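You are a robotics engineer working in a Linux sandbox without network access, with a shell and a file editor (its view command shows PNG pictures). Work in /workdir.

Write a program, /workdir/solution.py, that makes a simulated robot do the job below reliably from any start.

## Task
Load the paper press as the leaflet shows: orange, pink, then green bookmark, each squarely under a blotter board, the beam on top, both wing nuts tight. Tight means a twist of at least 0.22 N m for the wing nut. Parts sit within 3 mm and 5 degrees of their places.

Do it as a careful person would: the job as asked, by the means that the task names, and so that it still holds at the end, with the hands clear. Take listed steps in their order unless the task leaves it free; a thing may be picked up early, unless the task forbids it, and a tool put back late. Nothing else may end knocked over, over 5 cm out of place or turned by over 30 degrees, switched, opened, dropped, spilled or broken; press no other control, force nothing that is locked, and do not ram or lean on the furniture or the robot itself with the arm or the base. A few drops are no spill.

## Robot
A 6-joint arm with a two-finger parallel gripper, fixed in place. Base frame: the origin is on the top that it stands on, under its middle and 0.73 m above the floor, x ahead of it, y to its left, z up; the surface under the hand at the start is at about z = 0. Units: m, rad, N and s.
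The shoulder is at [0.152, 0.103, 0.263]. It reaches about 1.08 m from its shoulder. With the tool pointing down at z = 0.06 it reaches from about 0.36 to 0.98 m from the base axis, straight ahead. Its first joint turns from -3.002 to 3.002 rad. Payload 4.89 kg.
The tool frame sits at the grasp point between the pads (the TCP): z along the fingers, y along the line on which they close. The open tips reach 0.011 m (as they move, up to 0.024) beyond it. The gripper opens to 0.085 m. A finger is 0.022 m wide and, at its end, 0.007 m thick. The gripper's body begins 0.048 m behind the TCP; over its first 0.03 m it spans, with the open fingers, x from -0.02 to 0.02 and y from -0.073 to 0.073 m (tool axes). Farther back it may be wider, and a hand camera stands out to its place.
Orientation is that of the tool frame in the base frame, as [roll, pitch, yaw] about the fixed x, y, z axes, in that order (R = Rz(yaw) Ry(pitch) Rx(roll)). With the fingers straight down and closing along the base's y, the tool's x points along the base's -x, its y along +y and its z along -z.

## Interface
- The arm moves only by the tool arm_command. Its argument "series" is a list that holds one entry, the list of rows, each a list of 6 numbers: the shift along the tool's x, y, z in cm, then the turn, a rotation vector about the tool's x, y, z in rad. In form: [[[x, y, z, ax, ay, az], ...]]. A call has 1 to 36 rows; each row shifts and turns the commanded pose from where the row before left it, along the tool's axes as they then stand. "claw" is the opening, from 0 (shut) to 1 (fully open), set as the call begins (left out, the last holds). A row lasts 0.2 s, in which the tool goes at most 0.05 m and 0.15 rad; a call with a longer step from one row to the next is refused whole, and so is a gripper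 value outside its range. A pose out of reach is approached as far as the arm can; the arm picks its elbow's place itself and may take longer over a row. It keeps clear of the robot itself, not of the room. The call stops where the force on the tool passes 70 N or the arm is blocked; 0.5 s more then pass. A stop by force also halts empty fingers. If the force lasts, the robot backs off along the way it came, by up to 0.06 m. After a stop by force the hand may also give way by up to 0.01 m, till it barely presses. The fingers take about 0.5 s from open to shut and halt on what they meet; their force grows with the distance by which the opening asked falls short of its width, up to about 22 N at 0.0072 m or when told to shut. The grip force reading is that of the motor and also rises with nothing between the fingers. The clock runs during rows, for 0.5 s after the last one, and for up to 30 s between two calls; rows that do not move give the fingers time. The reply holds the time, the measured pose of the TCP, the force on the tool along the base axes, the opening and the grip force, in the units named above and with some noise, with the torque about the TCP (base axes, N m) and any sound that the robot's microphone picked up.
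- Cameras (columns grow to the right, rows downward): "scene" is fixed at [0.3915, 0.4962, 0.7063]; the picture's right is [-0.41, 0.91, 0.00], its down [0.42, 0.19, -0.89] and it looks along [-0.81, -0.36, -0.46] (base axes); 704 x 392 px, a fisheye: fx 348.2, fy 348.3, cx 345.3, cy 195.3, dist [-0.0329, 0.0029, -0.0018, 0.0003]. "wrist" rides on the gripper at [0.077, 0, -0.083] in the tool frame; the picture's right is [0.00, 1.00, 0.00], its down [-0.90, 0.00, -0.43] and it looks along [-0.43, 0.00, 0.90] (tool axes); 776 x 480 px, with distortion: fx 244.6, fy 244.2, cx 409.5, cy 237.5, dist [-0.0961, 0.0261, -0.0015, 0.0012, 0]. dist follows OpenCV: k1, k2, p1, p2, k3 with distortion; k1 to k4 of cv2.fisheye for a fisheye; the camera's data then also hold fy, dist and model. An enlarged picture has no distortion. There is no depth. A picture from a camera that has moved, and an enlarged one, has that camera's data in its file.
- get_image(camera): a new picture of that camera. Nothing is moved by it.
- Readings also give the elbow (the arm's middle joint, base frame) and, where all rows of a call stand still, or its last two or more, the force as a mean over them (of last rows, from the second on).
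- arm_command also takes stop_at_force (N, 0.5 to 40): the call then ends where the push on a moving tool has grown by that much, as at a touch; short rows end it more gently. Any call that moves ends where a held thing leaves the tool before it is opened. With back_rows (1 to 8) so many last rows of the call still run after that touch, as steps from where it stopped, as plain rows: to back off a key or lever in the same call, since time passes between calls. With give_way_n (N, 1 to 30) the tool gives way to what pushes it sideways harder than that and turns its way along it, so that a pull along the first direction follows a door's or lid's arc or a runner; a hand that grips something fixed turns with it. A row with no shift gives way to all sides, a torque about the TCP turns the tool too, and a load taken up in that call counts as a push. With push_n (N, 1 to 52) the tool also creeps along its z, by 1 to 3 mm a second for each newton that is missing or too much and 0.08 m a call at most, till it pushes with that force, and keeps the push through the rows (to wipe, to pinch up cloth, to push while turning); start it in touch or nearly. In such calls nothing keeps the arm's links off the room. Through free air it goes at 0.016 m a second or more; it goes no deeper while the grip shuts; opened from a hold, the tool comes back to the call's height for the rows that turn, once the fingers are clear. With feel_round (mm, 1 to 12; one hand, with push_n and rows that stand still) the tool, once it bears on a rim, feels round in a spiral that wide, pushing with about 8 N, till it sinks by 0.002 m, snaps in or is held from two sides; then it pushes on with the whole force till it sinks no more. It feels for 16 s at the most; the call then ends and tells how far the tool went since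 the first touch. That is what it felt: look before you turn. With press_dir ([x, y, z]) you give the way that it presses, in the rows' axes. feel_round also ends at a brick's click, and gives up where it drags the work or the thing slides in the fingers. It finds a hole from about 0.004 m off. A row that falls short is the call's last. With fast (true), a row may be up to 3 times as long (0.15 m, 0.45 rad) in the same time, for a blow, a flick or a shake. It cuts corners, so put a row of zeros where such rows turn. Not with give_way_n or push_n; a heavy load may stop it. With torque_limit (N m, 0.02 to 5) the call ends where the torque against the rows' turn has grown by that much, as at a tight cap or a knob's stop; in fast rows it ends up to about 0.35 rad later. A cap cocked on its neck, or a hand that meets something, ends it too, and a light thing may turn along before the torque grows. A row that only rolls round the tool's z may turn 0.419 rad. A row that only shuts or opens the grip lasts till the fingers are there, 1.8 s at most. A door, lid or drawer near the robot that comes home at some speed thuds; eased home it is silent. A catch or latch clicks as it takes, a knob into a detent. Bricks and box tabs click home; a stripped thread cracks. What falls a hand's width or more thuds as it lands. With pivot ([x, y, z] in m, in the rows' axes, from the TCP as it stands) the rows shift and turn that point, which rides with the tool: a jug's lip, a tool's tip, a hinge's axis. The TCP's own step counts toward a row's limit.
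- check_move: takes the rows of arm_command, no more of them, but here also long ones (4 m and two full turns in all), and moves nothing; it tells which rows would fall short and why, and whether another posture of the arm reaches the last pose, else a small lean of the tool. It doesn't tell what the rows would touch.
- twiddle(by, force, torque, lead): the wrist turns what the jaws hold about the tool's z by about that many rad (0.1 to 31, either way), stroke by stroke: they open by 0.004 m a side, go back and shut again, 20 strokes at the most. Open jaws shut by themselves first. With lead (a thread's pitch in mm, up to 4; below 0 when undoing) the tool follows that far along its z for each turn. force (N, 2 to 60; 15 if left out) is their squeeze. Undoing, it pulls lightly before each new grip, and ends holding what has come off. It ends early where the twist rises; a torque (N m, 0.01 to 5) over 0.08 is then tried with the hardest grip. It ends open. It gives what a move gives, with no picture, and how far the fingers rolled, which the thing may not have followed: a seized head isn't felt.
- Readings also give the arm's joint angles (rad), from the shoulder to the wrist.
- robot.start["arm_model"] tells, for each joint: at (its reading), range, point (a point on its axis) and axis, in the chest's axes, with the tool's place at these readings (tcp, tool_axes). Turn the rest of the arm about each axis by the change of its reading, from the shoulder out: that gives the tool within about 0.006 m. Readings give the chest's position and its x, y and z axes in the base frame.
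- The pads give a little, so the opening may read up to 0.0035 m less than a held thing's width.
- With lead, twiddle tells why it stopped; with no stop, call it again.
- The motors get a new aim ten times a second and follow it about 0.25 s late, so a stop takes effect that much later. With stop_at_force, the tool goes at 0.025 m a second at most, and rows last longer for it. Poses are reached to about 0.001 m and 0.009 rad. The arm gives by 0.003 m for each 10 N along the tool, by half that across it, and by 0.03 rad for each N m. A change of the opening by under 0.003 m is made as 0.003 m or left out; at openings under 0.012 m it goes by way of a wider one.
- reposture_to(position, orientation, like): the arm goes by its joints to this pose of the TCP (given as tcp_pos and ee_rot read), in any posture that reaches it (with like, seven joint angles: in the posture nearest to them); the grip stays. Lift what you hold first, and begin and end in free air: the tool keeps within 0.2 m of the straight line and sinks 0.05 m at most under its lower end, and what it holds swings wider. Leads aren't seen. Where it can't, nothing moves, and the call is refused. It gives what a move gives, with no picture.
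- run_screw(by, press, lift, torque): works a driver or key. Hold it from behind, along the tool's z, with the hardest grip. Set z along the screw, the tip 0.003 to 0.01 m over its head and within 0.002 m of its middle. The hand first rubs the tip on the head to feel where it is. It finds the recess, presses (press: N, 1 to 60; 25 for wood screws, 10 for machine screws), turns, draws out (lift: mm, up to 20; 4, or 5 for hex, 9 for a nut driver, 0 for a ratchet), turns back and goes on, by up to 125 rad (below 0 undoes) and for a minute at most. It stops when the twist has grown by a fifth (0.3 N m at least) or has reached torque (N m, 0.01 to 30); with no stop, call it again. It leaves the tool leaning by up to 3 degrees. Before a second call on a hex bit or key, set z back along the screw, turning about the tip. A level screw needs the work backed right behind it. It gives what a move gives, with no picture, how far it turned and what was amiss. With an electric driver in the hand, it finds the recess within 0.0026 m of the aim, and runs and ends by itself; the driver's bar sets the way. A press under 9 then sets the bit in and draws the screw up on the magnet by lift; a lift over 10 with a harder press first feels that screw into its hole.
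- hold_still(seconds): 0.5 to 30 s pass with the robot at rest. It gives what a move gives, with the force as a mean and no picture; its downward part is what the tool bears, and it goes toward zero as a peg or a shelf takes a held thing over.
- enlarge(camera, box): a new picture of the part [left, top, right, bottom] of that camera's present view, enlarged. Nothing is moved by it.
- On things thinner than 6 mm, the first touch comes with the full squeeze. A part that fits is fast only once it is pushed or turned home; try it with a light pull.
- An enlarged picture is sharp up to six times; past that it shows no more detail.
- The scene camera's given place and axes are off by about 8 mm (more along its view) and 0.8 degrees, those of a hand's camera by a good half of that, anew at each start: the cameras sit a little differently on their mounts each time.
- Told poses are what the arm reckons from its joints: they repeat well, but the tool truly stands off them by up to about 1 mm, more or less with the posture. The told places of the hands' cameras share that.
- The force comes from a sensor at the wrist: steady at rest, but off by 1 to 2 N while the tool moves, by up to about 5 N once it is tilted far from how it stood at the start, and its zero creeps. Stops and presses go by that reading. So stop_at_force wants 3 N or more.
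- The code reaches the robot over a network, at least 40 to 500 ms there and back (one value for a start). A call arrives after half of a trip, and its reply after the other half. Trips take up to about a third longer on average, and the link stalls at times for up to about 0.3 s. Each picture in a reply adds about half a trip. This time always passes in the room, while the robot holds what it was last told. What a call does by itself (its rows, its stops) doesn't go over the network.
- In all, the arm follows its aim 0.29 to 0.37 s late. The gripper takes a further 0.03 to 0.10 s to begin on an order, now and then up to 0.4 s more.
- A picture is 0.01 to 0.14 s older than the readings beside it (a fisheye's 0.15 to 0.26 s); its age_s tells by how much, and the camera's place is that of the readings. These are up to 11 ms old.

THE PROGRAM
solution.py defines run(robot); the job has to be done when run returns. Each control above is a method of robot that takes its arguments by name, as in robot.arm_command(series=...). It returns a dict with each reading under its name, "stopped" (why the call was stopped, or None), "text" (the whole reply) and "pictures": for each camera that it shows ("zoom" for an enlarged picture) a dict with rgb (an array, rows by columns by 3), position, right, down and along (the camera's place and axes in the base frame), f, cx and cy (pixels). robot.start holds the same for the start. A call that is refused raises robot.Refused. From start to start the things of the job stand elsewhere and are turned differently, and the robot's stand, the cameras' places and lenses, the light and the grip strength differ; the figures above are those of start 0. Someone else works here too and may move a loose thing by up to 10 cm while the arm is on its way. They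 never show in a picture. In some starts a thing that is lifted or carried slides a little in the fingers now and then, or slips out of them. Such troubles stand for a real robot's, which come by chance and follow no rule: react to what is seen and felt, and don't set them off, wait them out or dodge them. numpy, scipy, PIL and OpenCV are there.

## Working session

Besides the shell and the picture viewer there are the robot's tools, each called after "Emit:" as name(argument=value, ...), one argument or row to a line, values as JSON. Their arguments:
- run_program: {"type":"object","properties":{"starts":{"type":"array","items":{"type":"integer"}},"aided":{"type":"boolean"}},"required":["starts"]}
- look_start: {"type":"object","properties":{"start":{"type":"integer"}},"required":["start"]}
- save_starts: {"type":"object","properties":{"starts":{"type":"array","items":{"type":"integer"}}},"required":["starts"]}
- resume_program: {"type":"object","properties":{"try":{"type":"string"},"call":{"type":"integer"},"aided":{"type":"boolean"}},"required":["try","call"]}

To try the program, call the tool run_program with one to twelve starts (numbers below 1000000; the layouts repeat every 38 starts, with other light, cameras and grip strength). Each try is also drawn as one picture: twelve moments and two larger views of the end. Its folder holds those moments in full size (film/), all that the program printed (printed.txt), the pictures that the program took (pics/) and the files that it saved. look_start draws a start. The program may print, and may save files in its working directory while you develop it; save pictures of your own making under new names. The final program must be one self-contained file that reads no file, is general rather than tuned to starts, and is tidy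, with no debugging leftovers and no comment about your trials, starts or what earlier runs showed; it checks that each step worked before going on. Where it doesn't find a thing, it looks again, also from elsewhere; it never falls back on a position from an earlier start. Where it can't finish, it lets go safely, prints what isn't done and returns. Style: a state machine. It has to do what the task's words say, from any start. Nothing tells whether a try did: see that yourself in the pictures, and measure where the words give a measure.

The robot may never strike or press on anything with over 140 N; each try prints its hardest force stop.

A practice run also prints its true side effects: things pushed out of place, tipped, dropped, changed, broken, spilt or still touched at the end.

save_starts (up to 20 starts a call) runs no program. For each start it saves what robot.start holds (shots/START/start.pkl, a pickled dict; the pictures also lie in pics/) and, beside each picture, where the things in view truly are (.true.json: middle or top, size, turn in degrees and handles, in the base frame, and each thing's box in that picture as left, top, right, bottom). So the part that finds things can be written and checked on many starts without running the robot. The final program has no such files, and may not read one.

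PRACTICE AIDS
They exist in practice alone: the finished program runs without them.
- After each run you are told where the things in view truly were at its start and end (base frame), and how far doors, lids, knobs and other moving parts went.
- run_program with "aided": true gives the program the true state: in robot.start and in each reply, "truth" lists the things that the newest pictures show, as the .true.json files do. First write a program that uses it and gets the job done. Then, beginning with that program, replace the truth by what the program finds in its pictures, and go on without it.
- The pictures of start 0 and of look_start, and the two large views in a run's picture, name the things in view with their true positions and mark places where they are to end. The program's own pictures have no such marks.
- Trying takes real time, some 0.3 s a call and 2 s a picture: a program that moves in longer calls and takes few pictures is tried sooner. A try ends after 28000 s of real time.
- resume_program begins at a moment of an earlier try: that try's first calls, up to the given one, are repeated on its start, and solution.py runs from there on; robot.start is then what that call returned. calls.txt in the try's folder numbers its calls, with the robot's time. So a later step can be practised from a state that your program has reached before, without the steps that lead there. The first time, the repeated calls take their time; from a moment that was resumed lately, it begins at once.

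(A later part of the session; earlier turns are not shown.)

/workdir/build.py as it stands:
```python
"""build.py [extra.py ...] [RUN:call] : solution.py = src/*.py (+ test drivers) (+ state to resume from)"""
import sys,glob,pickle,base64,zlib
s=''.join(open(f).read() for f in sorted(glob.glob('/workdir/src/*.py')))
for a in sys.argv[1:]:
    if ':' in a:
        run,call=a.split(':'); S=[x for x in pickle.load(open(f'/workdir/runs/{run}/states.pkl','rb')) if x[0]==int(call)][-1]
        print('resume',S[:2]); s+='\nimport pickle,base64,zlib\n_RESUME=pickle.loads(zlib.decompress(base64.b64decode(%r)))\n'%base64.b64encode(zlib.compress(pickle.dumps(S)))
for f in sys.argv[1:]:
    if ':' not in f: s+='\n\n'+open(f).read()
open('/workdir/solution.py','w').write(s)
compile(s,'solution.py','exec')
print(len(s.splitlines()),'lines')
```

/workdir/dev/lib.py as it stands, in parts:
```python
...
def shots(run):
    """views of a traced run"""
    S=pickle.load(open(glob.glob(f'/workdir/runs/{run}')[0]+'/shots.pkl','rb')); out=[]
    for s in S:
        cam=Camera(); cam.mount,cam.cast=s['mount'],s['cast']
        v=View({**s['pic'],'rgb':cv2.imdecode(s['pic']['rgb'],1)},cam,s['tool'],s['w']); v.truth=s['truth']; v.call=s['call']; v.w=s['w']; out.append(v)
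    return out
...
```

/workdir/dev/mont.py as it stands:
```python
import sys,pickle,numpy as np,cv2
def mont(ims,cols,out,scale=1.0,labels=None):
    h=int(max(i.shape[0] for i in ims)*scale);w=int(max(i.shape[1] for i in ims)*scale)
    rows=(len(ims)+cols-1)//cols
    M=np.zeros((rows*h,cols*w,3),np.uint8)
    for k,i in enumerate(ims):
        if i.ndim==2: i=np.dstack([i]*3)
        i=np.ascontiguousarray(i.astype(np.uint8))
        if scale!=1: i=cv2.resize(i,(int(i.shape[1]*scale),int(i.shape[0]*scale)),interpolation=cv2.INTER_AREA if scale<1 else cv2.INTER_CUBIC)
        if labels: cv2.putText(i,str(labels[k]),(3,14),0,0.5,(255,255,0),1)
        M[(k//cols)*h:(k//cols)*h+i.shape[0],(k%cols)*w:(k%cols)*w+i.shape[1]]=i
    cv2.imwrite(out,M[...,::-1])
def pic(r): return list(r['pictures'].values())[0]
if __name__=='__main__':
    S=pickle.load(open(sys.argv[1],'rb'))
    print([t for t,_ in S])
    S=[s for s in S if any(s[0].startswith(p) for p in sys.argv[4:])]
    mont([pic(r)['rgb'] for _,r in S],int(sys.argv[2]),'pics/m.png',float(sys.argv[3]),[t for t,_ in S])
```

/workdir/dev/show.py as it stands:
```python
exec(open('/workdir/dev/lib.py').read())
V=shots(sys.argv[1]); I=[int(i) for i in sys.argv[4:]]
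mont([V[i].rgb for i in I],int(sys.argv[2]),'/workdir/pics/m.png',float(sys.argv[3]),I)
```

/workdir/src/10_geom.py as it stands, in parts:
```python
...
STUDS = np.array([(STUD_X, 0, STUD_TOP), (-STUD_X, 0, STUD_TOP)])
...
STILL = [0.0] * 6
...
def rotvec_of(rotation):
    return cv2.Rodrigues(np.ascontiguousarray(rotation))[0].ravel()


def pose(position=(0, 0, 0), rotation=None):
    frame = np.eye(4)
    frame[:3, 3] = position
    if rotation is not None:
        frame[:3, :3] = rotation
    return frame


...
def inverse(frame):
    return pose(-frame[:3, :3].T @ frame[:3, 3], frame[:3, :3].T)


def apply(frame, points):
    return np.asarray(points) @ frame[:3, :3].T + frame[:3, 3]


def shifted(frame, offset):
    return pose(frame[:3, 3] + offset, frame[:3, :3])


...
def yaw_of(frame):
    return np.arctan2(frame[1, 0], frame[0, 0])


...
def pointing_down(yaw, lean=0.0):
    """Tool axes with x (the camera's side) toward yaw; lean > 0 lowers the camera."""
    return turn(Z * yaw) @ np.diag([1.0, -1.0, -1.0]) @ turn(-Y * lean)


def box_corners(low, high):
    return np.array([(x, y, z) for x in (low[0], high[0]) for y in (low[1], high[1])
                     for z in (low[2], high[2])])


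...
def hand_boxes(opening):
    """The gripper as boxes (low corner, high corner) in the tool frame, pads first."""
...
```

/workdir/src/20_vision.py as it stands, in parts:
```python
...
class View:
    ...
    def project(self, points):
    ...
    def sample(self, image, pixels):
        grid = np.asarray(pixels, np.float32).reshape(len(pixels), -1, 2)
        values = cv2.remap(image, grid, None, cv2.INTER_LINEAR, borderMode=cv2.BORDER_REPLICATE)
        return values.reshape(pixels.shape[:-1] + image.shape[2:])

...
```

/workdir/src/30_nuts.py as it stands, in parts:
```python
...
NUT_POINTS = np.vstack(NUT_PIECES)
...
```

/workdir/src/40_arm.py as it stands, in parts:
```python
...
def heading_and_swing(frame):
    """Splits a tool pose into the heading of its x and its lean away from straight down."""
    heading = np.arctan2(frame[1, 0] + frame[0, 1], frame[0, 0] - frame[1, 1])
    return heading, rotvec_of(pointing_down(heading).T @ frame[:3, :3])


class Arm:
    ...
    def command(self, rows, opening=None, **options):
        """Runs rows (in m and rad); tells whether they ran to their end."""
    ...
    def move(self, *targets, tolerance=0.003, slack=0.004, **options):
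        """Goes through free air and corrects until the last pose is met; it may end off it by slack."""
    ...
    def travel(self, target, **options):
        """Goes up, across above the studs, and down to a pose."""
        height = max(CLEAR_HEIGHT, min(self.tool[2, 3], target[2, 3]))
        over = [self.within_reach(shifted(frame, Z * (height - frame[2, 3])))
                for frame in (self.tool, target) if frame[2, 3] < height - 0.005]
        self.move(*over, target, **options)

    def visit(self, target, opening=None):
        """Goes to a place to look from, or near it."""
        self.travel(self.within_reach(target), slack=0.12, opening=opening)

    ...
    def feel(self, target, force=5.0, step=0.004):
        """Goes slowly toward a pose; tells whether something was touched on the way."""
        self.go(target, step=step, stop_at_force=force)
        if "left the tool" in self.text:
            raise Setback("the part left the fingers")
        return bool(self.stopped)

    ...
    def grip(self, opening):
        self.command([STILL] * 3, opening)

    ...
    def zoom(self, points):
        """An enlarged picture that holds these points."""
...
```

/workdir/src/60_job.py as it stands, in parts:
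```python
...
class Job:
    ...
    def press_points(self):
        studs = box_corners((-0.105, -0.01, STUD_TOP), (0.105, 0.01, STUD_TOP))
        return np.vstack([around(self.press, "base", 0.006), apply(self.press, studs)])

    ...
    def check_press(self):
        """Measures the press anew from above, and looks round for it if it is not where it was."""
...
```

View /workdir/pics/m.png

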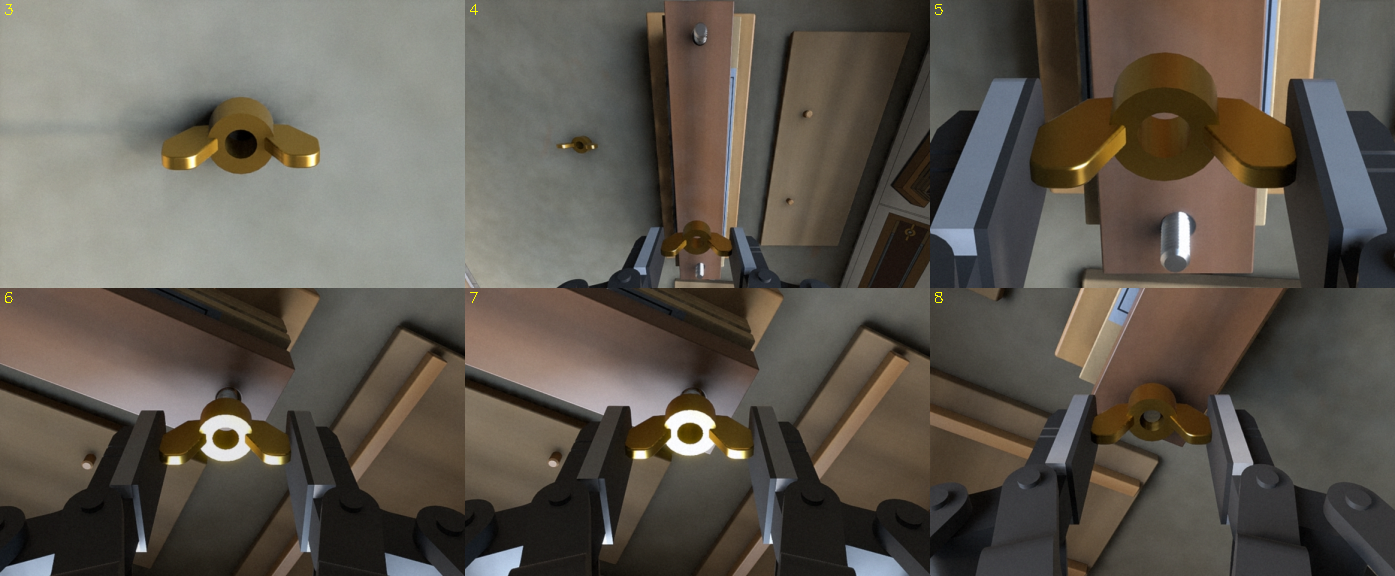

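```bash
cd /workdir; cat > dev/x_thread.py <<'E'
def _roll_by(arm, angle, step=0.4, **options):
    count = int(np.ceil(abs(angle) / step))
    return arm.command([(0, 0, 0, 0, 0, angle / count)] * count + [STILL]*2, **options)
def _start_nut(self):
    arm=self.arm
    self.check_press()
    stud=apply(self.press,STUDS[self.tight])
    axes=pointing_down(yaw_of(self.press)+2.8)
    def at(h): return pose(stud+Z*h-axes@self.held[:3,3],axes)
    def rep(k): print(k,(apply(arm.tool@self.held,(0,0,0))-stud)*1e3,arm.force,'%.3f q %.2f w%.1f'%(arm.torque[2],arm.roll,arm.opening*1e3),(arm.stopped or '')[:40])
    arm.travel(at(0.03)); arm.move(at(0.004),tolerance=.0005,step=.01)
    t=arm.feel(at(-0.008),4,.002); rep('touch')
    _roll_by(arm,2.9-arm.roll,.2,push_n=5,torque_limit=.2); rep('first')
    centre=arm.tool[:3,3].copy(); 
    for k in range(16):
        z=arm.tool[2,3]; F=arm.force.copy(); h=heading_and_swing(arm.tool)[0]; xy=arm.tool[:2,3].copy()
        arm.grip(0.05); F-=arm.force
        centre[:2]+=F[:2]*0.0001; centre[2]=z
        _roll_by(arm,-np.pi)
        arm.move(pose(centre,pointing_down(h+np.pi)),tolerance=.0004)
        arm.grip(0); rep(' grip')
        depth=apply(arm.tool@self.held,(0,0,0))[2]-stud[2]
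        if depth>-0.0128:
            ok=_roll_by(arm,2.9-arm.roll,.3,push_n=4,torque_limit=.15); rep(k)
            if not ok: break
        else:
            while arm.roll<2.6 and abs(arm.torque[2])<.3:
                _roll_by(arm,.25,.06,push_n=4,torque_limit=.3); rep('  s')
            if abs(arm.torque[2])>=.3: break
    arm.zoom(stud+box_corners((-.03,-.03,-.014),(.03,.03,.03)))
    arm.grip(0.055); rep('open')
    arm.move(shifted(arm.tool,.03*Z))
    self.check_press()
    arm.visit(self.press @ pose((-0.012, 0.105, 0.11), pointing_down(0))); arm.zoom(self.press_points())
    return None
Job.start_nut=_start_nut
E
python build.py 021_start7:252 dev/x_thread.py dev/trace.py
```

```text
resume (252, 'check_layer')
1509 lines
```

Emit:
resume_program(
  try="021_start7",
  call=252,
  aided=true,
)

```text
start 7: the program ran to its end; ended at 695 s after 130 calls; force stops 0; side effects: none; picture: runs/024_start7/film.png
truly, at the start (base frame, m): press base middle [0.245, -0.53, 0.046], turned -90.0 degrees; orange bookmark middle [0.319, -0.274, 0.017], turned -90.0 degrees; blotter board middle [0.237, -0.819, 0.02], turned -94.0 degrees; pink bookmark middle [0.401, -0.274, 0.017], turned -90.0 degrees; blotter board middle [0.319, -0.824, 0.02], turned -94.0 degrees; green bookmark middle [0.237, -0.274, 0.017], turned -90.0 degrees; blotter board middle [0.401, -0.83, 0.02], turned -94.0 degrees; press beam middle [0.415, -0.53, 0.017], turned -90.0 degrees; wing nut middle [0.118, -0.581, 0.009], turned 132.0 degrees; wing nut middle [0.038, -0.641, 0.009], turned 144.0 degrees; bookmark rest middle [0.319, -0.274, 0.008], turned -90.0 degrees; press leaflet middle [0.562, -0.53, 0.133], turned -89.0 degrees; orange t-shirt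 middle [0.301, 0.053, 0.036], its own corners (two of the hem, then the upper outer ends) [[0.305, -0.026, 0.005], [0.297, 0.046, 0.005], [0.399, 0.102, 0.005], [0.224, -0.002, 0.005]], the middle of its top edge [0.324, 0.137, 0.009], 21% lying open; shirt basket middle [0.31, 0.05, 0.043], turned 0.0 degrees; beam rest middle [0.385, -0.53, 0.008], turned -90.0 degrees
truly, at the end (base frame, m): press base middle [0.245, -0.529, 0.046], turned -90.0 degrees; blotter board middle [0.245, -0.529, 0.036], turned -90.0 degrees; blotter board middle [0.245, -0.529, 0.046], turned -90.0 degrees; blotter board middle [0.245, -0.528, 0.058], turned -90.0 degrees; press beam middle [0.244, -0.528, 0.071], turned -90.0 degrees; wing nut middle [0.112, -0.514, 0.011], turned 179.0 degrees; wing nut middle [0.245, -0.432, 0.088], turned -32.0 degrees; beam rest middle [0.385, -0.53, 0.008], turned -90.0 degrees; bookmark rest middle [0.319, -0.274, 0.008], turned -90.0 degrees; blotter rest middle [0.319, -0.824, 0.008], turned -94.0 degrees; press leaflet middle [0.562, -0.53, 0.133], turned -89.0 degrees
touch [ 0.36  0.53 -0.25] [0.3 0.2 0.8] 0.040 q -2.69 w40.8 stopped in row 5: the force on the tool 
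first [ 0.77  1.56 -7.65] [2.9 5.2 4.9] 0.060 q 2.90 w40.8 
 grip [ 0.13  2.46 -6.95] [-0.1  1.   2.6] 0.040 q -0.24 w40.8 
0 [ 1.36 -0.26 -7.34] [ 3.1 -4.5  4.2] 0.060 q 2.90 w40.8 
 grip [ 0.07  2.61 -6.55] [0.2 0.8 2.9] -0.020 q -0.24 w40.8 
1 [ 1.55 -0.24 -7.15] [ 1.7 -1.7  5.9] 0.050 q 2.90 w40.8 
 grip [ 0.14  2.1  -7.05] [-3.8 -0.7  0.2] 0.050 q -0.24 w40.8 
2 [ 1.41  0.28 -7.75] [-1.2 -3.5  2.6] 0.090 q 2.90 w40.8 
 grip [ 0.65  1.47 -7.75] [-0.3  0.1  0.5] 0.040 q -0.24 w40.8 
3 [ 0.98  0.67 -8.35] [0.3 1.5 5.8] 0.030 q 2.90 w40.8 
 grip [ 0.6   2.02 -8.15] [-3.4 -0.2  2.5] 0.070 q -0.25 w40.8 
4 [ 1.52  0.31 -8.75] [-2.7 -0.5  3.2] 0.070 q 2.91 w40.8 
 grip [ 1.03  1.97 -8.65] [0.3 0.3 0.3] 0.030 q -0.24 w40.8 
5 [ 1.69  0.71 -9.35] [ 2.3 -2.1  2.4] 0.070 q 2.91 w40.8 
 grip [ 0.82  1.42 -9.15] [1.6 0.8 0.6] 0.050 q -0.23 w40.8 
6 [ 1.42  1.25 -9.95] [0.7 1.1 3.4] 0.050 q 2.90 w40.8 
 grip [  0.36   2.34 -10.25] [0.7 0.1 0.5] 0.030 q -0.24 w40.8 
7 [  1.42   0.62 -10.95] [ 0.8 -1.5  5.4] 0.040 q 2.91 w40.8 
 grip [  0.7    1.46 -10.65] [ 1.5 -3.1 -0.4] 0.030 q -0.23 w40.8 
8 [  1.41   1.54 -11.35] [-0.5  2.4  6.4] 0.050 q 2.90 w40.8 
 grip [  1.01   1.99 -10.95] [0.  0.5 0.3] 0.070 q -0.24 w40.8 
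9 [  1.34   1.06 -11.65] [0.6 1.5 5.4] 0.090 q 2.90 w40.8 
 grip [  0.69   1.95 -11.35] [ 0.2 -0.1  0.3] 0.010 q -0.24 w40.8 
10 [  1.29   0.94 -11.95] [0.3 1.1 3.1] 0.060 q 2.90 w40.8 
 grip [  0.63   2.16 -11.65] [0.2 0.3 0.3] -0.020 q -0.24 w40.8 
11 [  1.56   0.84 -12.24] [-0.2  1.3  3.3] 0.110 q 2.90 w40.8 
 grip [  0.42   2.35 -12.35] [ 0.1  0.1 -0.1] 0.040 q -0.24 w40.8 
12 [  1.2    2.46 -12.45] [0.1 0.2 0.4] -0.090 q 0.64 w40.8 stopped in row 4: the torque grew by the
open [  1.07   2.48 -12.55] [0.1 0.3 0.2] 0.030 q 0.64 w54.9
```

```bash
cd /workdir; tail -22 runs/024_start7/log.txt | cut -c1-330; python dev/show.py 024_start7 3 0.6 6 7 8 2>&1 | tail -1 || true;  python - <<'E'
import pickle
print(len(pickle.load(open('/workdir/runs/024_start7/shots.pkl','rb'))))
E
python dev/show.py 024_start7 3 0.7 5 6 7; cat runs/024_start7/printed.txt | tail -3; ls runs/024_start7
```

```text
      #363 t661.7 (243.9 -432.5 108.5|-0.1 -0.3 110.1) w49.7 g0.1 F[0.4 0.6 0. ] Tz0.030 q6 -0.24 mean force: [0.23, 0.34, -0.05]
      #364 t663.1 (243.9 -432.7 110.6|-0.1 -0.4 110.6) w49.7 g0.0 F[0.1 0.2 0.2] Tz0.020 q6 -0.25 
      #365 t664.4 (243.9 -432.7 110.6|-0.2 -0.3 110.6) w49.7 g0.0 F[ 0.2  0.4 -0.1] Tz0.020 q6 -0.25 
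      #366 t665.8 (243.7 -431.5 110.5|0.1 0.2 110.6) w49.7 g0.0 F[0.1 0.  0.2] Tz0.010 q6 -0.24 
      #367 t667.1 (244.2 -432.5 110.4|0.1 0.2 110.6) w49.7 g0.2 F[-0.1 -0.2  0.4] Tz0.000 q6 -0.24 
      #368 t668.8 (244.1 -432.5 110.6|0.2 0.3 110.3) w40.8 g41.6 F[0.2 0.3 0.3] Tz-0.020 q6 -0.24 mean force: [0.07, 0.2, 0.53]
      #369 t675.3 (244.0 -432.7 110.0|-0.1 -0.3 -69.5) w40.8 g41.4 F[-0.2  1.3  3.3] Tz0.110 q6 2.90 mean force: [-0.31, 1.23, 3.67]
      #370 t677.2 (243.8 -432.6 108.9|-0.1 -0.3 -69.5) w49.7 g0.1 F[-0.1 -0.2  0.5] Tz0.040 q6 2.90 mean force: [0.01, 0.25, 0.85]
      #371 t680.1 (243.8 -432.4 108.7|0.2 0.0 110.5) w49.7 g0.1 F[ 0.3  0.  -0.1] Tz0.020 q6 -0.24 mean force: [0.31, 0.04, 0.1]
      #372 t681.5 (244.9 -432.1 109.8|0.2 0.0 110.5) w49.7 g0.1 F[-0.2 -0.1  0. ] Tz0.030 q6 -0.24 
      #373 t682.8 (243.8 -432.4 109.7|0.2 0.0 110.5) w49.7 g0.1 F[-0.1  0.1  0.1] Tz0.020 q6 -0.24 
      #374 t684.5 (243.8 -432.4 109.9|0.2 0.0 110.5) w40.8 g41.2 F[ 0.1  0.1 -0.1] Tz0.040 q6 -0.24 mean force: [0.14, 0.23, 0.15]
      #375 t686.8 (243.9 -432.4 109.8|0.0 -0.1 59.6) w40.8 g42.1 F[0.1 0.2 0.4] Tz-0.090 q6 0.64 stopped in row 4: the torque grew by the amount asked; the commanded pose is now the measured one
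      #376 picture 5
      #377 t689.0 (243.8 -432.4 109.7|0.1 -0.1 59.7) w54.9 g0.0 F[0.1 0.3 0.2] Tz0.030 q6 0.64 mean force: [0.08, 0.39, 0.31]
      #378 t690.3 (243.7 -432.2 139.6|0.1 -0.1 59.7) w54.9 g0.1 F[ 0.2  0.2 -0.1] Tz0.020 q6 0.64 
      #379 t692.2 (242.8 -549.2 164.5|-0.0 -0.0 89.9) w70.9 g0.1 F[0.5 0.7 0.1] Tz0.030 q6 0.09 
      #380 picture 6
  < check_press View (242.4 -529.9 29.8|0.0 0.0 89.8) (0.1s)
      #381 t694.5 (137.4 -542.1 140.1|-0.2 0.0 89.8) w70.9 g0.1 F[0.3 0.1 0.3] Tz0.020 q6 -0.10 
      #382 picture 7
  < start_nut None  (0.9s)
IndexError: list index out of range
8
 grip [  0.42   2.35 -12.35] [ 0.1  0.1 -0.1] 0.040 q -0.24 w40.8 
12 [  1.2    2.46 -12.45] [0.1 0.2 0.4] -0.090 q 0.64 w40.8 stopped in row 4: the torque grew by the
open [  1.07   2.48 -12.55] [0.1 0.3 0.2] 0.030 q 0.64 w54.9 
calls.txt
film
film.png
log.txt
pics
printed.txt
shots.pkl
solution.py
states.pkl
```

View /workdir/pics/m.png

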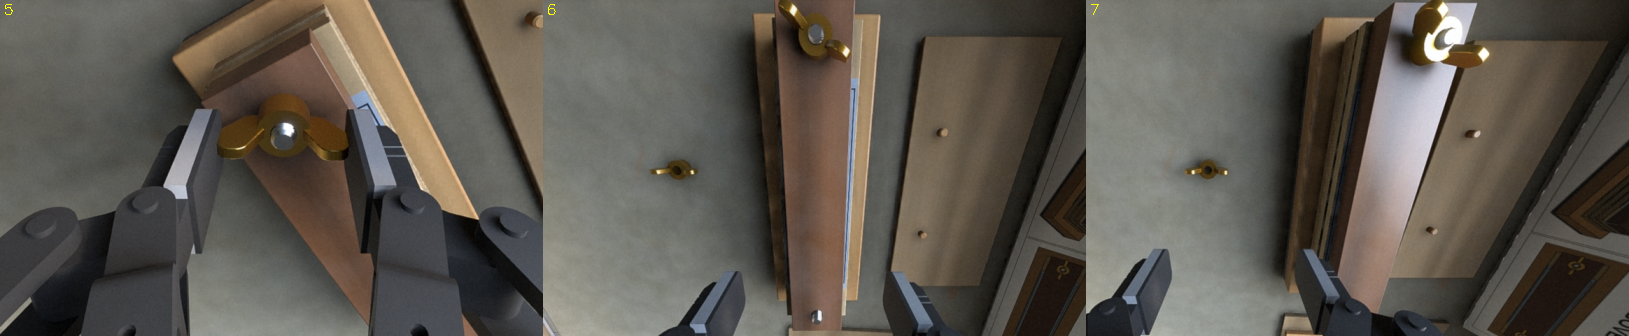

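```bash
cd /workdir; cat > /tmp/a.py <<'E'
exec(open('/workdir/dev/lib.py').read())
V=shots('023_start7')
out=[]
for i in (5,6,8):
    v=V[i]; print(v.camera.mount*1e3, v.w)
    im=np.clip(v.rgb,0,255).astype(np.uint8).copy()
    lo,hi=hand_boxes(v.w)[0]
    for lo,hi in hand_boxes(v.w)[:2]:
        c=apply(v.tool,box_corners(lo,hi)); u=v.project(c)
        for a in range(8):
            for b in range(a):
                if bin(a^b).count('1')==1: cv2.line(im,tuple(np.round(u[a]).astype(int)),tuple(np.round(u[b]).astype(int)),(0,255,0),1)
    nut=v.tool@pose((0,0,0.0299),np.array([[0,1,0],[1,0,0],[0,0,-1.]]))
    for p in v.project(apply(nut,NUT_POINTS)): cv2.circle(im,tuple(np.round(p).astype(int)),1,(255,0,0),-1)
    out.append(im)
mont(out,2,'/workdir/pics/m.png',1.0,[5,6,8])
E
python /tmp/a.py; grep -n -i "calibrate\|check_press\|find_press" runs/021_start7/log.txt | head -20
```

```text
[ 1.72  5.45 -0.47 11.5   9.46 -0.07] 0.0408
[ 1.72  5.45 -0.47 11.5   9.46 -0.07] 0.0408
[ 1.72  5.45 -0.47 11.5   9.46 -0.07] 0.0408
3:== STATE find_press at call 0
4:> find_press
24:  < calibrate (242.7 -531.3 29.8|0.0 0.0 89.9)  (2.7s)
26:  < find_press survey  (5.0s)
159:> check_press
163:  < check_press View  (0.1s)
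181:> check_press
185:  < check_press View  (0.1s)
207:> check_press
211:  < check_press View  (0.1s)
229:> check_press
233:  < check_press View  (0.1s)
258:> check_press
262:  < check_press View  (0.1s)
280:> check_press
284:  < check_press View  (0.1s)
311:> check_press
315:  < check_press View  (0.1s)
333:> check_press
337:  < check_press View  (0.1s)
```

View /workdir/pics/m.png

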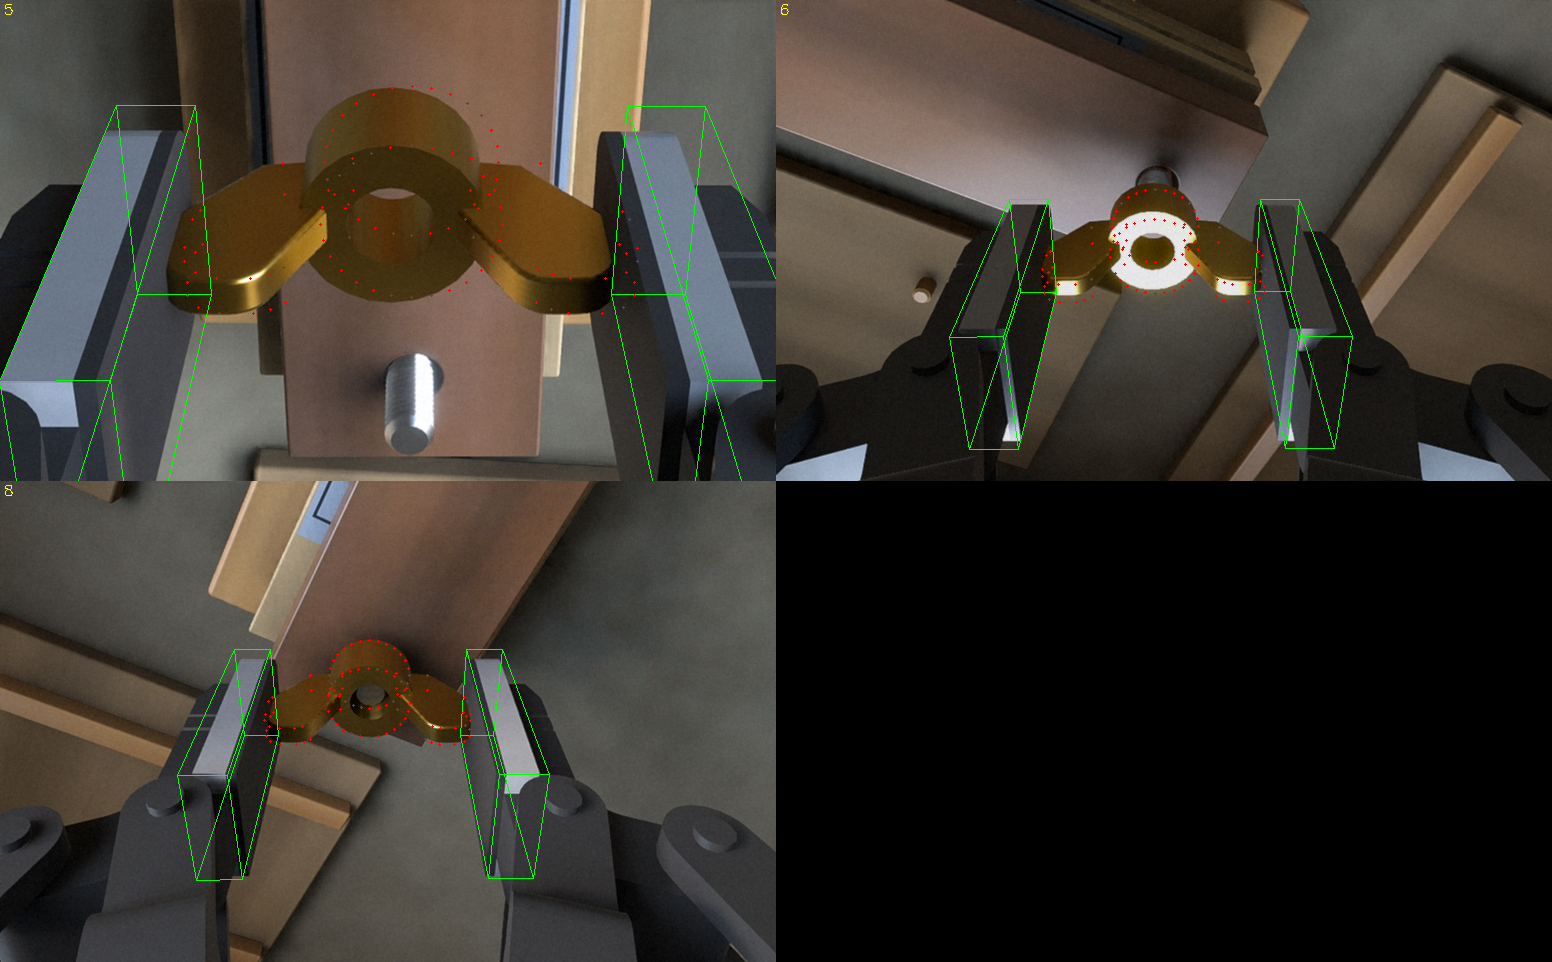

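```bash
cd /workdir; cat > /tmp/a.py <<'E'
exec(open('/workdir/dev/lib.py').read())
V=shots('023_start7')
out=[]
for i in (4,5,6,7,8):
    v=V[i]; rel=inverse(v.tool)@v.told
    print(i,v.call,rel[:3,3]*1e3,np.degrees(rotvec_of(rel[:3,:3])),v.focal,v.centre,v.rgb.shape)
    # warp to common virtual camera
    pts=np.array([[(0.011,y,z) for y in np.arange(-.04,.04,.0001)] for z in np.arange(.03,-.02,-.0001)])
    im=v.sample(v.rgb,v.project(apply(v.tool,pts))); im=np.clip(im,0,255).astype(np.uint8)
    for y in (-.0204,0,.0204): cv2.line(im,(int((y+.04)/.0001),0),(int((y+.04)/.0001),499),(0,255,0),1)
    out.append(im)
mont(out,3,'/workdir/pics/m.png',.65,[4,5,6,7,8])
E
python /tmp/a.py; cat runs/023_start7/pics/311_zoom.json; echo; cat runs/023_start7/pics/315_zoom.json; echo; grep -n "enlarge" runs/023_start7/calls.txt | tail -5
```

```text
4 269 [ 76.55  -1.26 -82.53] [-20.04 -20.14  88.27] [349. 349.] [395.7 344.6] (481, 776, 3)
5 270 [ 76.55  -1.36 -82.43] [-20.03 -20.14  88.27] [1301.7 1301.7] [426.6   2.3] (481, 776, 3)
6 274 [ 77.71   0.18 -82.66] [-19.86 -19.96  88.43] [645. 645.] [393.6 140.4] (481, 776, 3)
7 276 [ 77.84   0.13 -82.56] [-19.86 -19.97  88.43] [629.5 629.5] [392.2 134.4] (481, 776, 3)
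8 286 [ 76.76   0.66 -82.55] [-20.   -19.93  88.39] [592.4 592.4] [385.6 119.2] (481, 776, 3)
{"position": [0.2413, -0.4723, 0.2476], "right": [1.0, 0.0026, -0.0022], "down": [0.0032, -0.9004, 0.4351], "along": [-0.0009, -0.4351, -0.9004], "f": 1301.7, "cx": 427.1, "cy": 2.8, "age_s": 0.018}
{"position": [0.172, -0.4658, 0.2077], "right": [-0.4158, 0.9095, -0.0045], "down": [0.8201, 0.377, 0.4305], "along": [0.3932, 0.1753, -0.9026], "f": 645.0, "cx": 394.1, "cy": 140.9, "age_s": 0.032}
269:269 467.6 s enlarge
270:270 468.0 s enlarge
274:274 475.8 s enlarge
276:276 478.0 s enlarge
286:286 490.7 s enlarge
```

View /workdir/pics/m.png

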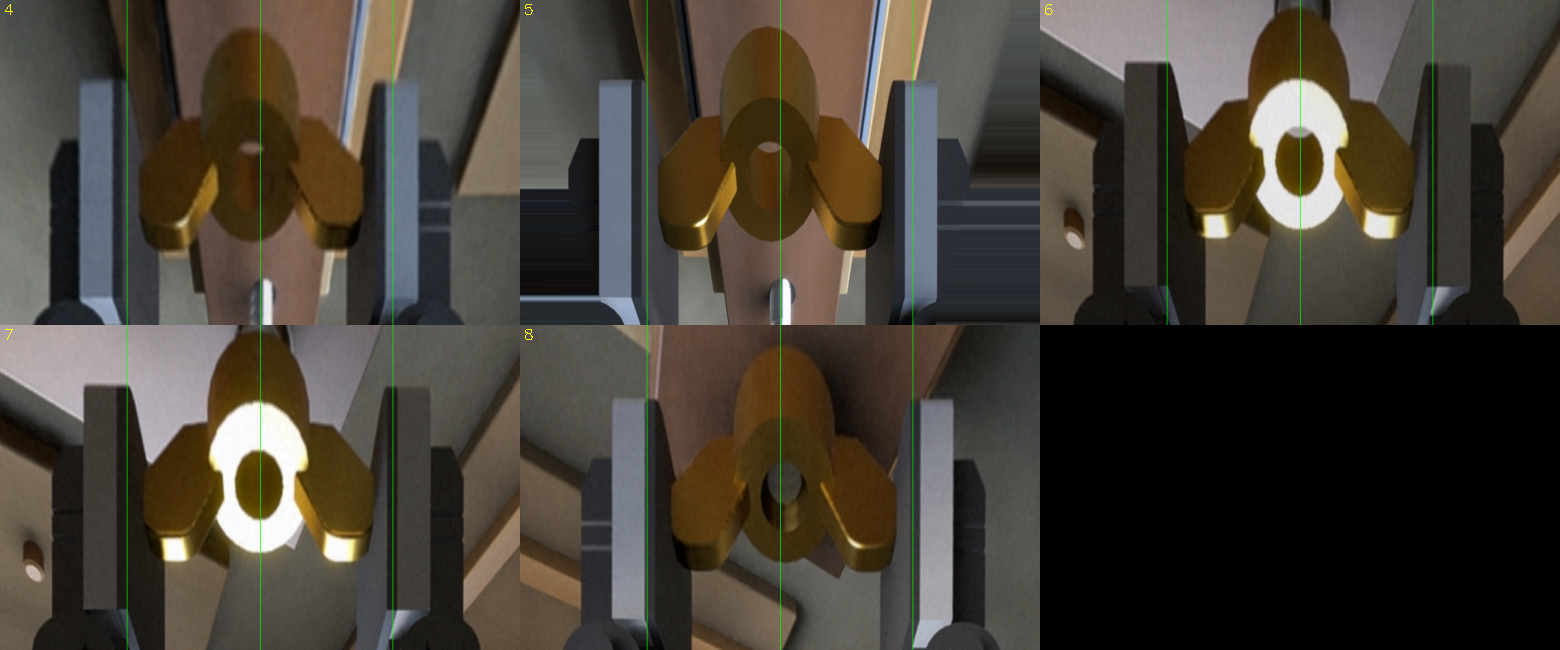

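```bash
cd /workdir; cat > /tmp/a.py <<'E'
import pickle,re
exec(open('/workdir/dev/lib.py').read())
S=pickle.load(open('/workdir/runs/021_start7/shots.pkl','rb'))
for i,s in enumerate(S[:70]):
    p=s['pic']; told=pose(p['position'],np.array([p[k] for k in ('right','down','along')]).T)
    T=s['tool']; d=told[:3,3]-apply(T,(.077,0,-.083))
    R0=np.array([[0,1,0],[-.9,0,-.43],[-.43,0,.9]]).T; R0/=np.linalg.norm(R0,axis=0)
    r=rotvec_of(told[:3,:3]@(T[:3,:3]@R0).T)
    print(i,s['call'],np.round(T[:3,3]*1e3),'hd %.0f'%np.degrees(heading_and_swing(T)[0]),'d',d*1e3,'r',np.degrees(r))
E
python /tmp/a.py; sed -n 1,30p runs/021_start7/calls.txt
```

```text
0 0 [ 429. -231.  310.] hd -180 d [-0.4   0.21 -0.3 ] r [-0.03  0.15 -0.06]
1 4 [ 340. -530.  380.] hd 180 d [-0.89 -0.11 -0.36] r [-0.09  0.03  0.04]
2 6 [ 330. -530.  330.] hd 180 d [-0.67 -0.31 -0.18] r [-0.12  0.15  0.04]
3 8 [ 322. -538.  171.] hd 90 d [-0.7  -0.43 -0.45] r [-0.01  0.07  0.03]
4 10 [ 142. -537.  170.] hd 90 d [-1.08 -0.26 -0.35] r [-0.02  0.1   0.12]
5 12 [ 241. -567.  170.] hd 180 d [-0.84 -0.16 -0.61] r [-0.08  0.06 -0.09]
6 14 [ 242. -518.  230.] hd 90 d [-0.67 -0.33 -0.28] r [-0.03  0.04  0.  ]
7 16 [ 242. -537.  170.] hd -0 d [-0.96 -0.39 -0.15] r [-0.06 -0.01  0.04]
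8 18 [ 242. -548.  150.] hd 90 d [-0.89 -0.2  -0.5 ] r [ 0.02  0.07 -0.09]
9 20 [ 329. -279.  330.] hd 180 d [-0.71 -0.3  -0.61] r [-0.07  0.06 -0.  ]
10 22 [ 308. -761.  329.] hd 180 d [-0.71 -0.01 -0.41] r [-0.14  0.07  0.02]
11 24 [ 413. -543.  141.] hd 90 d [-0.77 -0.65 -0.17] r [0.04 0.04 0.08]
12 26 [  74. -704.  134.] hd 90 d [-0.52 -0.27 -0.25] r [ 0.01  0.07 -0.05]
13 28 [  -6. -704.  135.] hd 90 d [-0.5  -0.57 -0.55] r [ 0.01  0.07 -0.  ]
14 30 [  35. -614.  135.] hd 90 d [-0.82 -0.37 -0.25] r [ 0.01  0.07 -0.02]
15 47 [  50. -660.  135.] hd 90 d [-0.84 -0.5  -0.2 ] r [ 0.01  0.07 -0.06]
16 49 [ -30. -660.  135.] hd 90 d [-0.65 -0.33 -0.75] r [-0.08  0.15 -0.05]
17 51 [  10. -570.  135.] hd 90 d [-0.94 -0.5  -0.7 ] r [ 0.03  0.09 -0.05]
18 53 [ 330. -530.  330.] hd -180 d [-0.81 -0.27 -0.47] r [-0.09  0.12 -0.06]
19 55 [ 154. -645.  135.] hd 90 d [-0.59 -0.37 -0.45] r [-0.02  0.11  0.02]
20 57 [  74. -644.  136.] hd 90 d [-0.73 -0.23 -0.75] r [-0.05  0.06 -0.01]
21 59 [ 114. -553.  134.] hd 90 d [-0.93 -0.7  -0.1 ] r [0.07 0.07 0.  ]
22 75 [ 150. -570.  135.] hd 90 d [-0.87 -0.56 -0.35] r [ 0.02  0.1  -0.  ]
23 77 [  70. -571.  135.] hd 90 d [-0.66 -0.47 -0.65] r [0.06 0.12 0.04]
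24 79 [ 110. -480.  135.] hd 90 d [-0.93 -0.67 -0.35] r [ 0.05 -0.01  0.04]
25 81 [ 330. -530.  330.] hd -180 d [-0.48 -0.43 -0.38] r [-0.1   0.16 -0.02]
26 83 [ 317. -288.  140.] hd 90 d [-0.73 -0.53 -0.35] r [-0.04  0.03  0.03]
27 92 [ 139. -543.  140.] hd 90 d [-0.93 -0.23 -0.55] r [-0.02  0.07  0.03]
28 93 [ 139. -543.  140.] hd 90 d [-0.93 -0.13 -0.65] r [-0.01  0.06  0.03]
29 99 [ 244. -530.   60.] hd 90 d [-0.53 -0.53 -0.35] r [-0.02  0.05  0.02]
30 104 [ 243. -543.  156.] hd 90 d [-0.63 -0.23 -0.35] r [-0.02  0.07  0.03]
31 106 [ 234. -832.  140.] hd 86 d [-0.96 -0.11 -0.35] r [-0.05  0.03  0.  ]
32 115 [ 138. -543.  139.] hd 90 d [-0.59 -0.13 -0.35] r [-0.    0.04  0.04]
33 116 [ 138. -543.  139.] hd 90 d [-0.59 -0.13 -0.35] r [-0.01  0.04  0.03]
34 119 [ 244. -531.  117.] hd 90 d [-0.88 -0.43 -0.15] r [-0.03  0.01  0.03]
35 121 [ 244. -531.  107.] hd 90 d [-0.98 -0.53 -0.25] r [-0.03  0.02  0.03]
36 126 [ 242. -542.  155.] hd 90 d [-0.78 -0.43 -0.15] r [-0.01  0.02  0.04]
37 128 [ 330. -280.  330.] hd 180 d [-0.48 -0.37 -0.52] r [ 0.    0.1  -0.08]
38 130 [ 400. -288.  140.] hd 90 d [-0.92 -0.6  -0.4 ] r [0.04 0.04 0.01]
39 139 [ 138. -544.  140.] hd 90 d [-0.27 -0.25 -0.53] r [-0.01  0.12  0.  ]
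40 140 [ 138. -544.  140.] hd 90 d [-0.17 -0.25 -0.53] r [-0.01  0.11  0.01]
41 146 [ 243. -530.   71.] hd 90 d [-0.62 -0.5  -0.3 ] r [-0.05  0.05  0.02]
42 151 [ 244. -543.  155.] hd 90 d [-0.97 -0.17 -0.55] r [-0.01  0.09 -0.  ]
43 153 [ 233. -832.  140.] hd 86 d [-0.77  0.18 -0.6 ] r [-0.09  0.03  0.06]
44 154 [ 233. -832.  140.] hd 86 d [-0.77  0.18 -0.6 ] r [-0.1   0.04  0.07]
45 156 [ 316. -837.  139.] hd 86 d [-0.98 -0.38 -0.25] r [0.01 0.02 0.04]
46 166 [ 139. -542.  141.] hd 89 d [-0.78 -0.48 -0.28] r [ 0.03  0.1  -0.02]
47 167 [ 139. -542.  141.] hd 89 d [-0.78 -0.48 -0.28] r [ 0.03  0.09 -0.02]
48 170 [ 244. -530.  117.] hd 90 d [-0.75 -0.53 -0.45] r [-0.01  0.02 -0.04]
49 172 [ 244. -530.  108.] hd 90 d [-0.85 -0.33 -0.45] r [-0.03  0.02 -0.03]
50 177 [ 243. -542.  155.] hd 90 d [-0.65 -0.43 -0.45] r [-0.04  0.   -0.03]
51 179 [ 236. -288.  140.] hd 90 d [-0.62 -0.63 -0.39] r [ 0.08  0.12 -0.05]
52 188 [ 137. -544.  140.] hd 90 d [-0.42 -0.23 -0.45] r [-0.01  0.05 -0.06]
53 189 [ 137. -544.  140.] hd 90 d [-0.32 -0.23 -0.35] r [-0.02  0.05 -0.05]
54 195 [ 243. -530.   80.] hd 90 d [-0.45 -0.25 -0.77] r [-0.02  0.07 -0.06]
55 200 [ 242. -543.  155.] hd 90 d [-0.55 -0.47 -0.55] r [-0.03  0.1  -0.06]
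56 202 [ 233. -832.  140.] hd 86 d [-0.45  0.1  -0.5 ] r [-0.12  0.09  0.03]
57 203 [ 233. -832.  140.] hd 86 d [-0.45  0.1  -0.4 ] r [-0.14  0.1   0.04]
58 205 [ 386. -818.  140.] hd 86 d [-1.16 -0.37  0.05] r [-0.01  0.06  0.05]
59 214 [ 138. -543.  140.] hd 90 d [-0.76 -0.83 -0.45] r [-0.03  0.05  0.04]
60 215 [ 138. -543.  140.] hd 90 d [-0.76 -0.83 -0.45] r [-0.03  0.04  0.03]
61 221 [ 243. -530.  117.] hd 90 d [-0.57 -0.43 -0.35] r [-0.    0.12 -0.03]
62 223 [ 244. -530.  107.] hd 90 d [-0.8  -0.11 -0.31] r [-0.07  0.11 -0.02]
63 228 [ 242. -543.  155.] hd 90 d [-0.7  -0.25 -0.47] r [-0.06  0.12 -0.  ]
64 230 [ 413. -544.  140.] hd 90 d [-0.44 -0.35 -0.87] r [-0.06 -0.02 -0.05]
65 239 [ 137. -543.  140.] hd 90 d [-0.39 -0.23 -0.55] r [-0.04  0.04 -0.1 ]
66 240 [ 137. -543.  140.] hd 90 d [-0.29 -0.23 -0.55] r [-0.04  0.01 -0.11]
67 243 [ 243. -531.  123.] hd 90 d [-0.77 -0.53 -0.39] r [ 0.04  0.04 -0.02]
68 245 [ 244. -532.  123.] hd 91 d [-0.98 -0.74 -0.27] r [-0.03  0.04 -0.01]
69 247 [ 244. -531.  113.] hd 91 d [-0.98 -0.34 -0.47] r [-0.02  0.04 -0.01]
1 1.3 s arm_command
2 3.8 s arm_command
3 6.0 s arm_command
4 6.3 s get_image
5 8.1 s arm_command
6 8.4 s enlarge
7 14.4 s arm_command
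8 14.8 s enlarge
9 16.9 s arm_command
10 17.2 s enlarge
11 20.9 s arm_command
12 21.2 s enlarge
13 25.5 s arm_command
14 25.8 s enlarge
15 30.1 s arm_command
16 30.4 s enlarge
17 34.1 s arm_command
18 34.4 s enlarge
19 41.4 s arm_command
20 41.7 s enlarge
21 45.2 s arm_command
22 45.5 s enlarge
23 59.0 s arm_command
24 59.3 s enlarge
25 62.5 s arm_command
26 62.8 s enlarge
27 64.5 s arm_command
28 64.8 s enlarge
29 66.8 s arm_command
30 67.1 s enlarge
```

```bash
cd /workdir; cat > /tmp/a.py <<'E'
import pickle,re
exec(open('/workdir/dev/lib.py').read())
for run in ['021_start1','021_start7','020_start28','020_start11','018_start14','018_start5','014_start0']:
    S=pickle.load(open(f'/workdir/runs/{run}/shots.pkl','rb'))
    for sel in (S[3:9],S):
        A=np.vstack([np.hstack([np.eye(3)[:,:2],s['tool'][:3,:3]]) for s in sel]); b=np.concatenate([np.array(s['pic']['position'])-s['tool'][:3,3] for s in sel])
        x=np.linalg.lstsq(A,b,rcond=None)[0]; print(run,len(sel),x*1e3,'res',(A@x-b).reshape(-1,3).std(0)*1e3)
E
python /tmp/a.py; python - <<'E'
import pickle,glob
s=pickle.load(open(sorted(glob.glob('/workdir/shots/*/start.pkl'))[0],'rb')); print(s.keys()); print(s['text'])
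E
```

```text
021_start1 6 [ -0.82  -0.04  76.83  -0.04 -82.55] res [0.12 0.21 0.25]
021_start1 71 [ -0.77   0.06  76.78  -0.08 -82.56] res [0.17 0.17 0.17]
021_start7 6 [ -0.92  -0.28  76.95   0.1  -82.62] res [0.14 0.1  0.15]
021_start7 107 [ -0.63  -0.21  76.83  -0.07 -82.59] res [0.21 0.23 0.2 ]
020_start28 6 [  0.79  -0.37  76.85   0.04 -82.56] res [0.24 0.2  0.11]
020_start28 67 [  0.78  -0.4   76.8   -0.1  -82.6 ] res [0.19 0.17 0.13]
020_start11 6 [ -0.56   0.58  76.81   0.25 -82.65] res [0.23 0.22 0.13]
020_start11 85 [ -0.32   0.66  76.8   -0.02 -82.64] res [0.21 0.22 0.19]
018_start14 6 [ -0.42   0.09  77.04  -0.15 -82.69] res [0.17 0.07 0.13]
018_start14 69 [ -0.47   0.22  76.83  -0.05 -82.75] res [0.17 0.19 0.16]
018_start5 6 [ -0.67   0.33  76.99   0.1  -82.78] res [0.19 0.17 0.14]
018_start5 53 [ -0.51   0.33  76.94   0.06 -82.69] res [0.17 0.18 0.16]
014_start0 6 [ -0.39  -0.99  77.03   0.16 -82.67] res [0.18 0.15 0.04]
014_start0 15 [ -0.29  -0.85  76.92   0.04 -82.62] res [0.19 0.15 0.19]
dict_keys(['stopped', 'text', 'time_s', 'tcp_pos', 'ee_rot', 'ft_force', 'wrist_torque', 'gripper_width', 'grip_force', 'joint angles', 'elbow', 'chest position', 'chest axes', 'pictures', 'arm_model'])
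time_s: 0.0
tcp_pos: [0.5525, -0.258, 0.2765]
ee_rot: [3.14, 0.0, 3.141]
ft_force: [0.0, 0.0, 0.0]
wrist_torque: [0.0, 0.0, 0.0]
gripper_width: 0.0852
grip_force: 0.0
joint angles: [-0.726, 0.195, 0.0, 1.799, 1.995, 1.571, -0.726]
elbow: [0.126, -0.0499, 0.6799]
chest position: [0.0001, 0.0001, 0.2631]
chest axes: [[1.0, 0.0, 0.0], [0.0, 1.0, 0.0], [0.0, 0.0, 1.0]]
```

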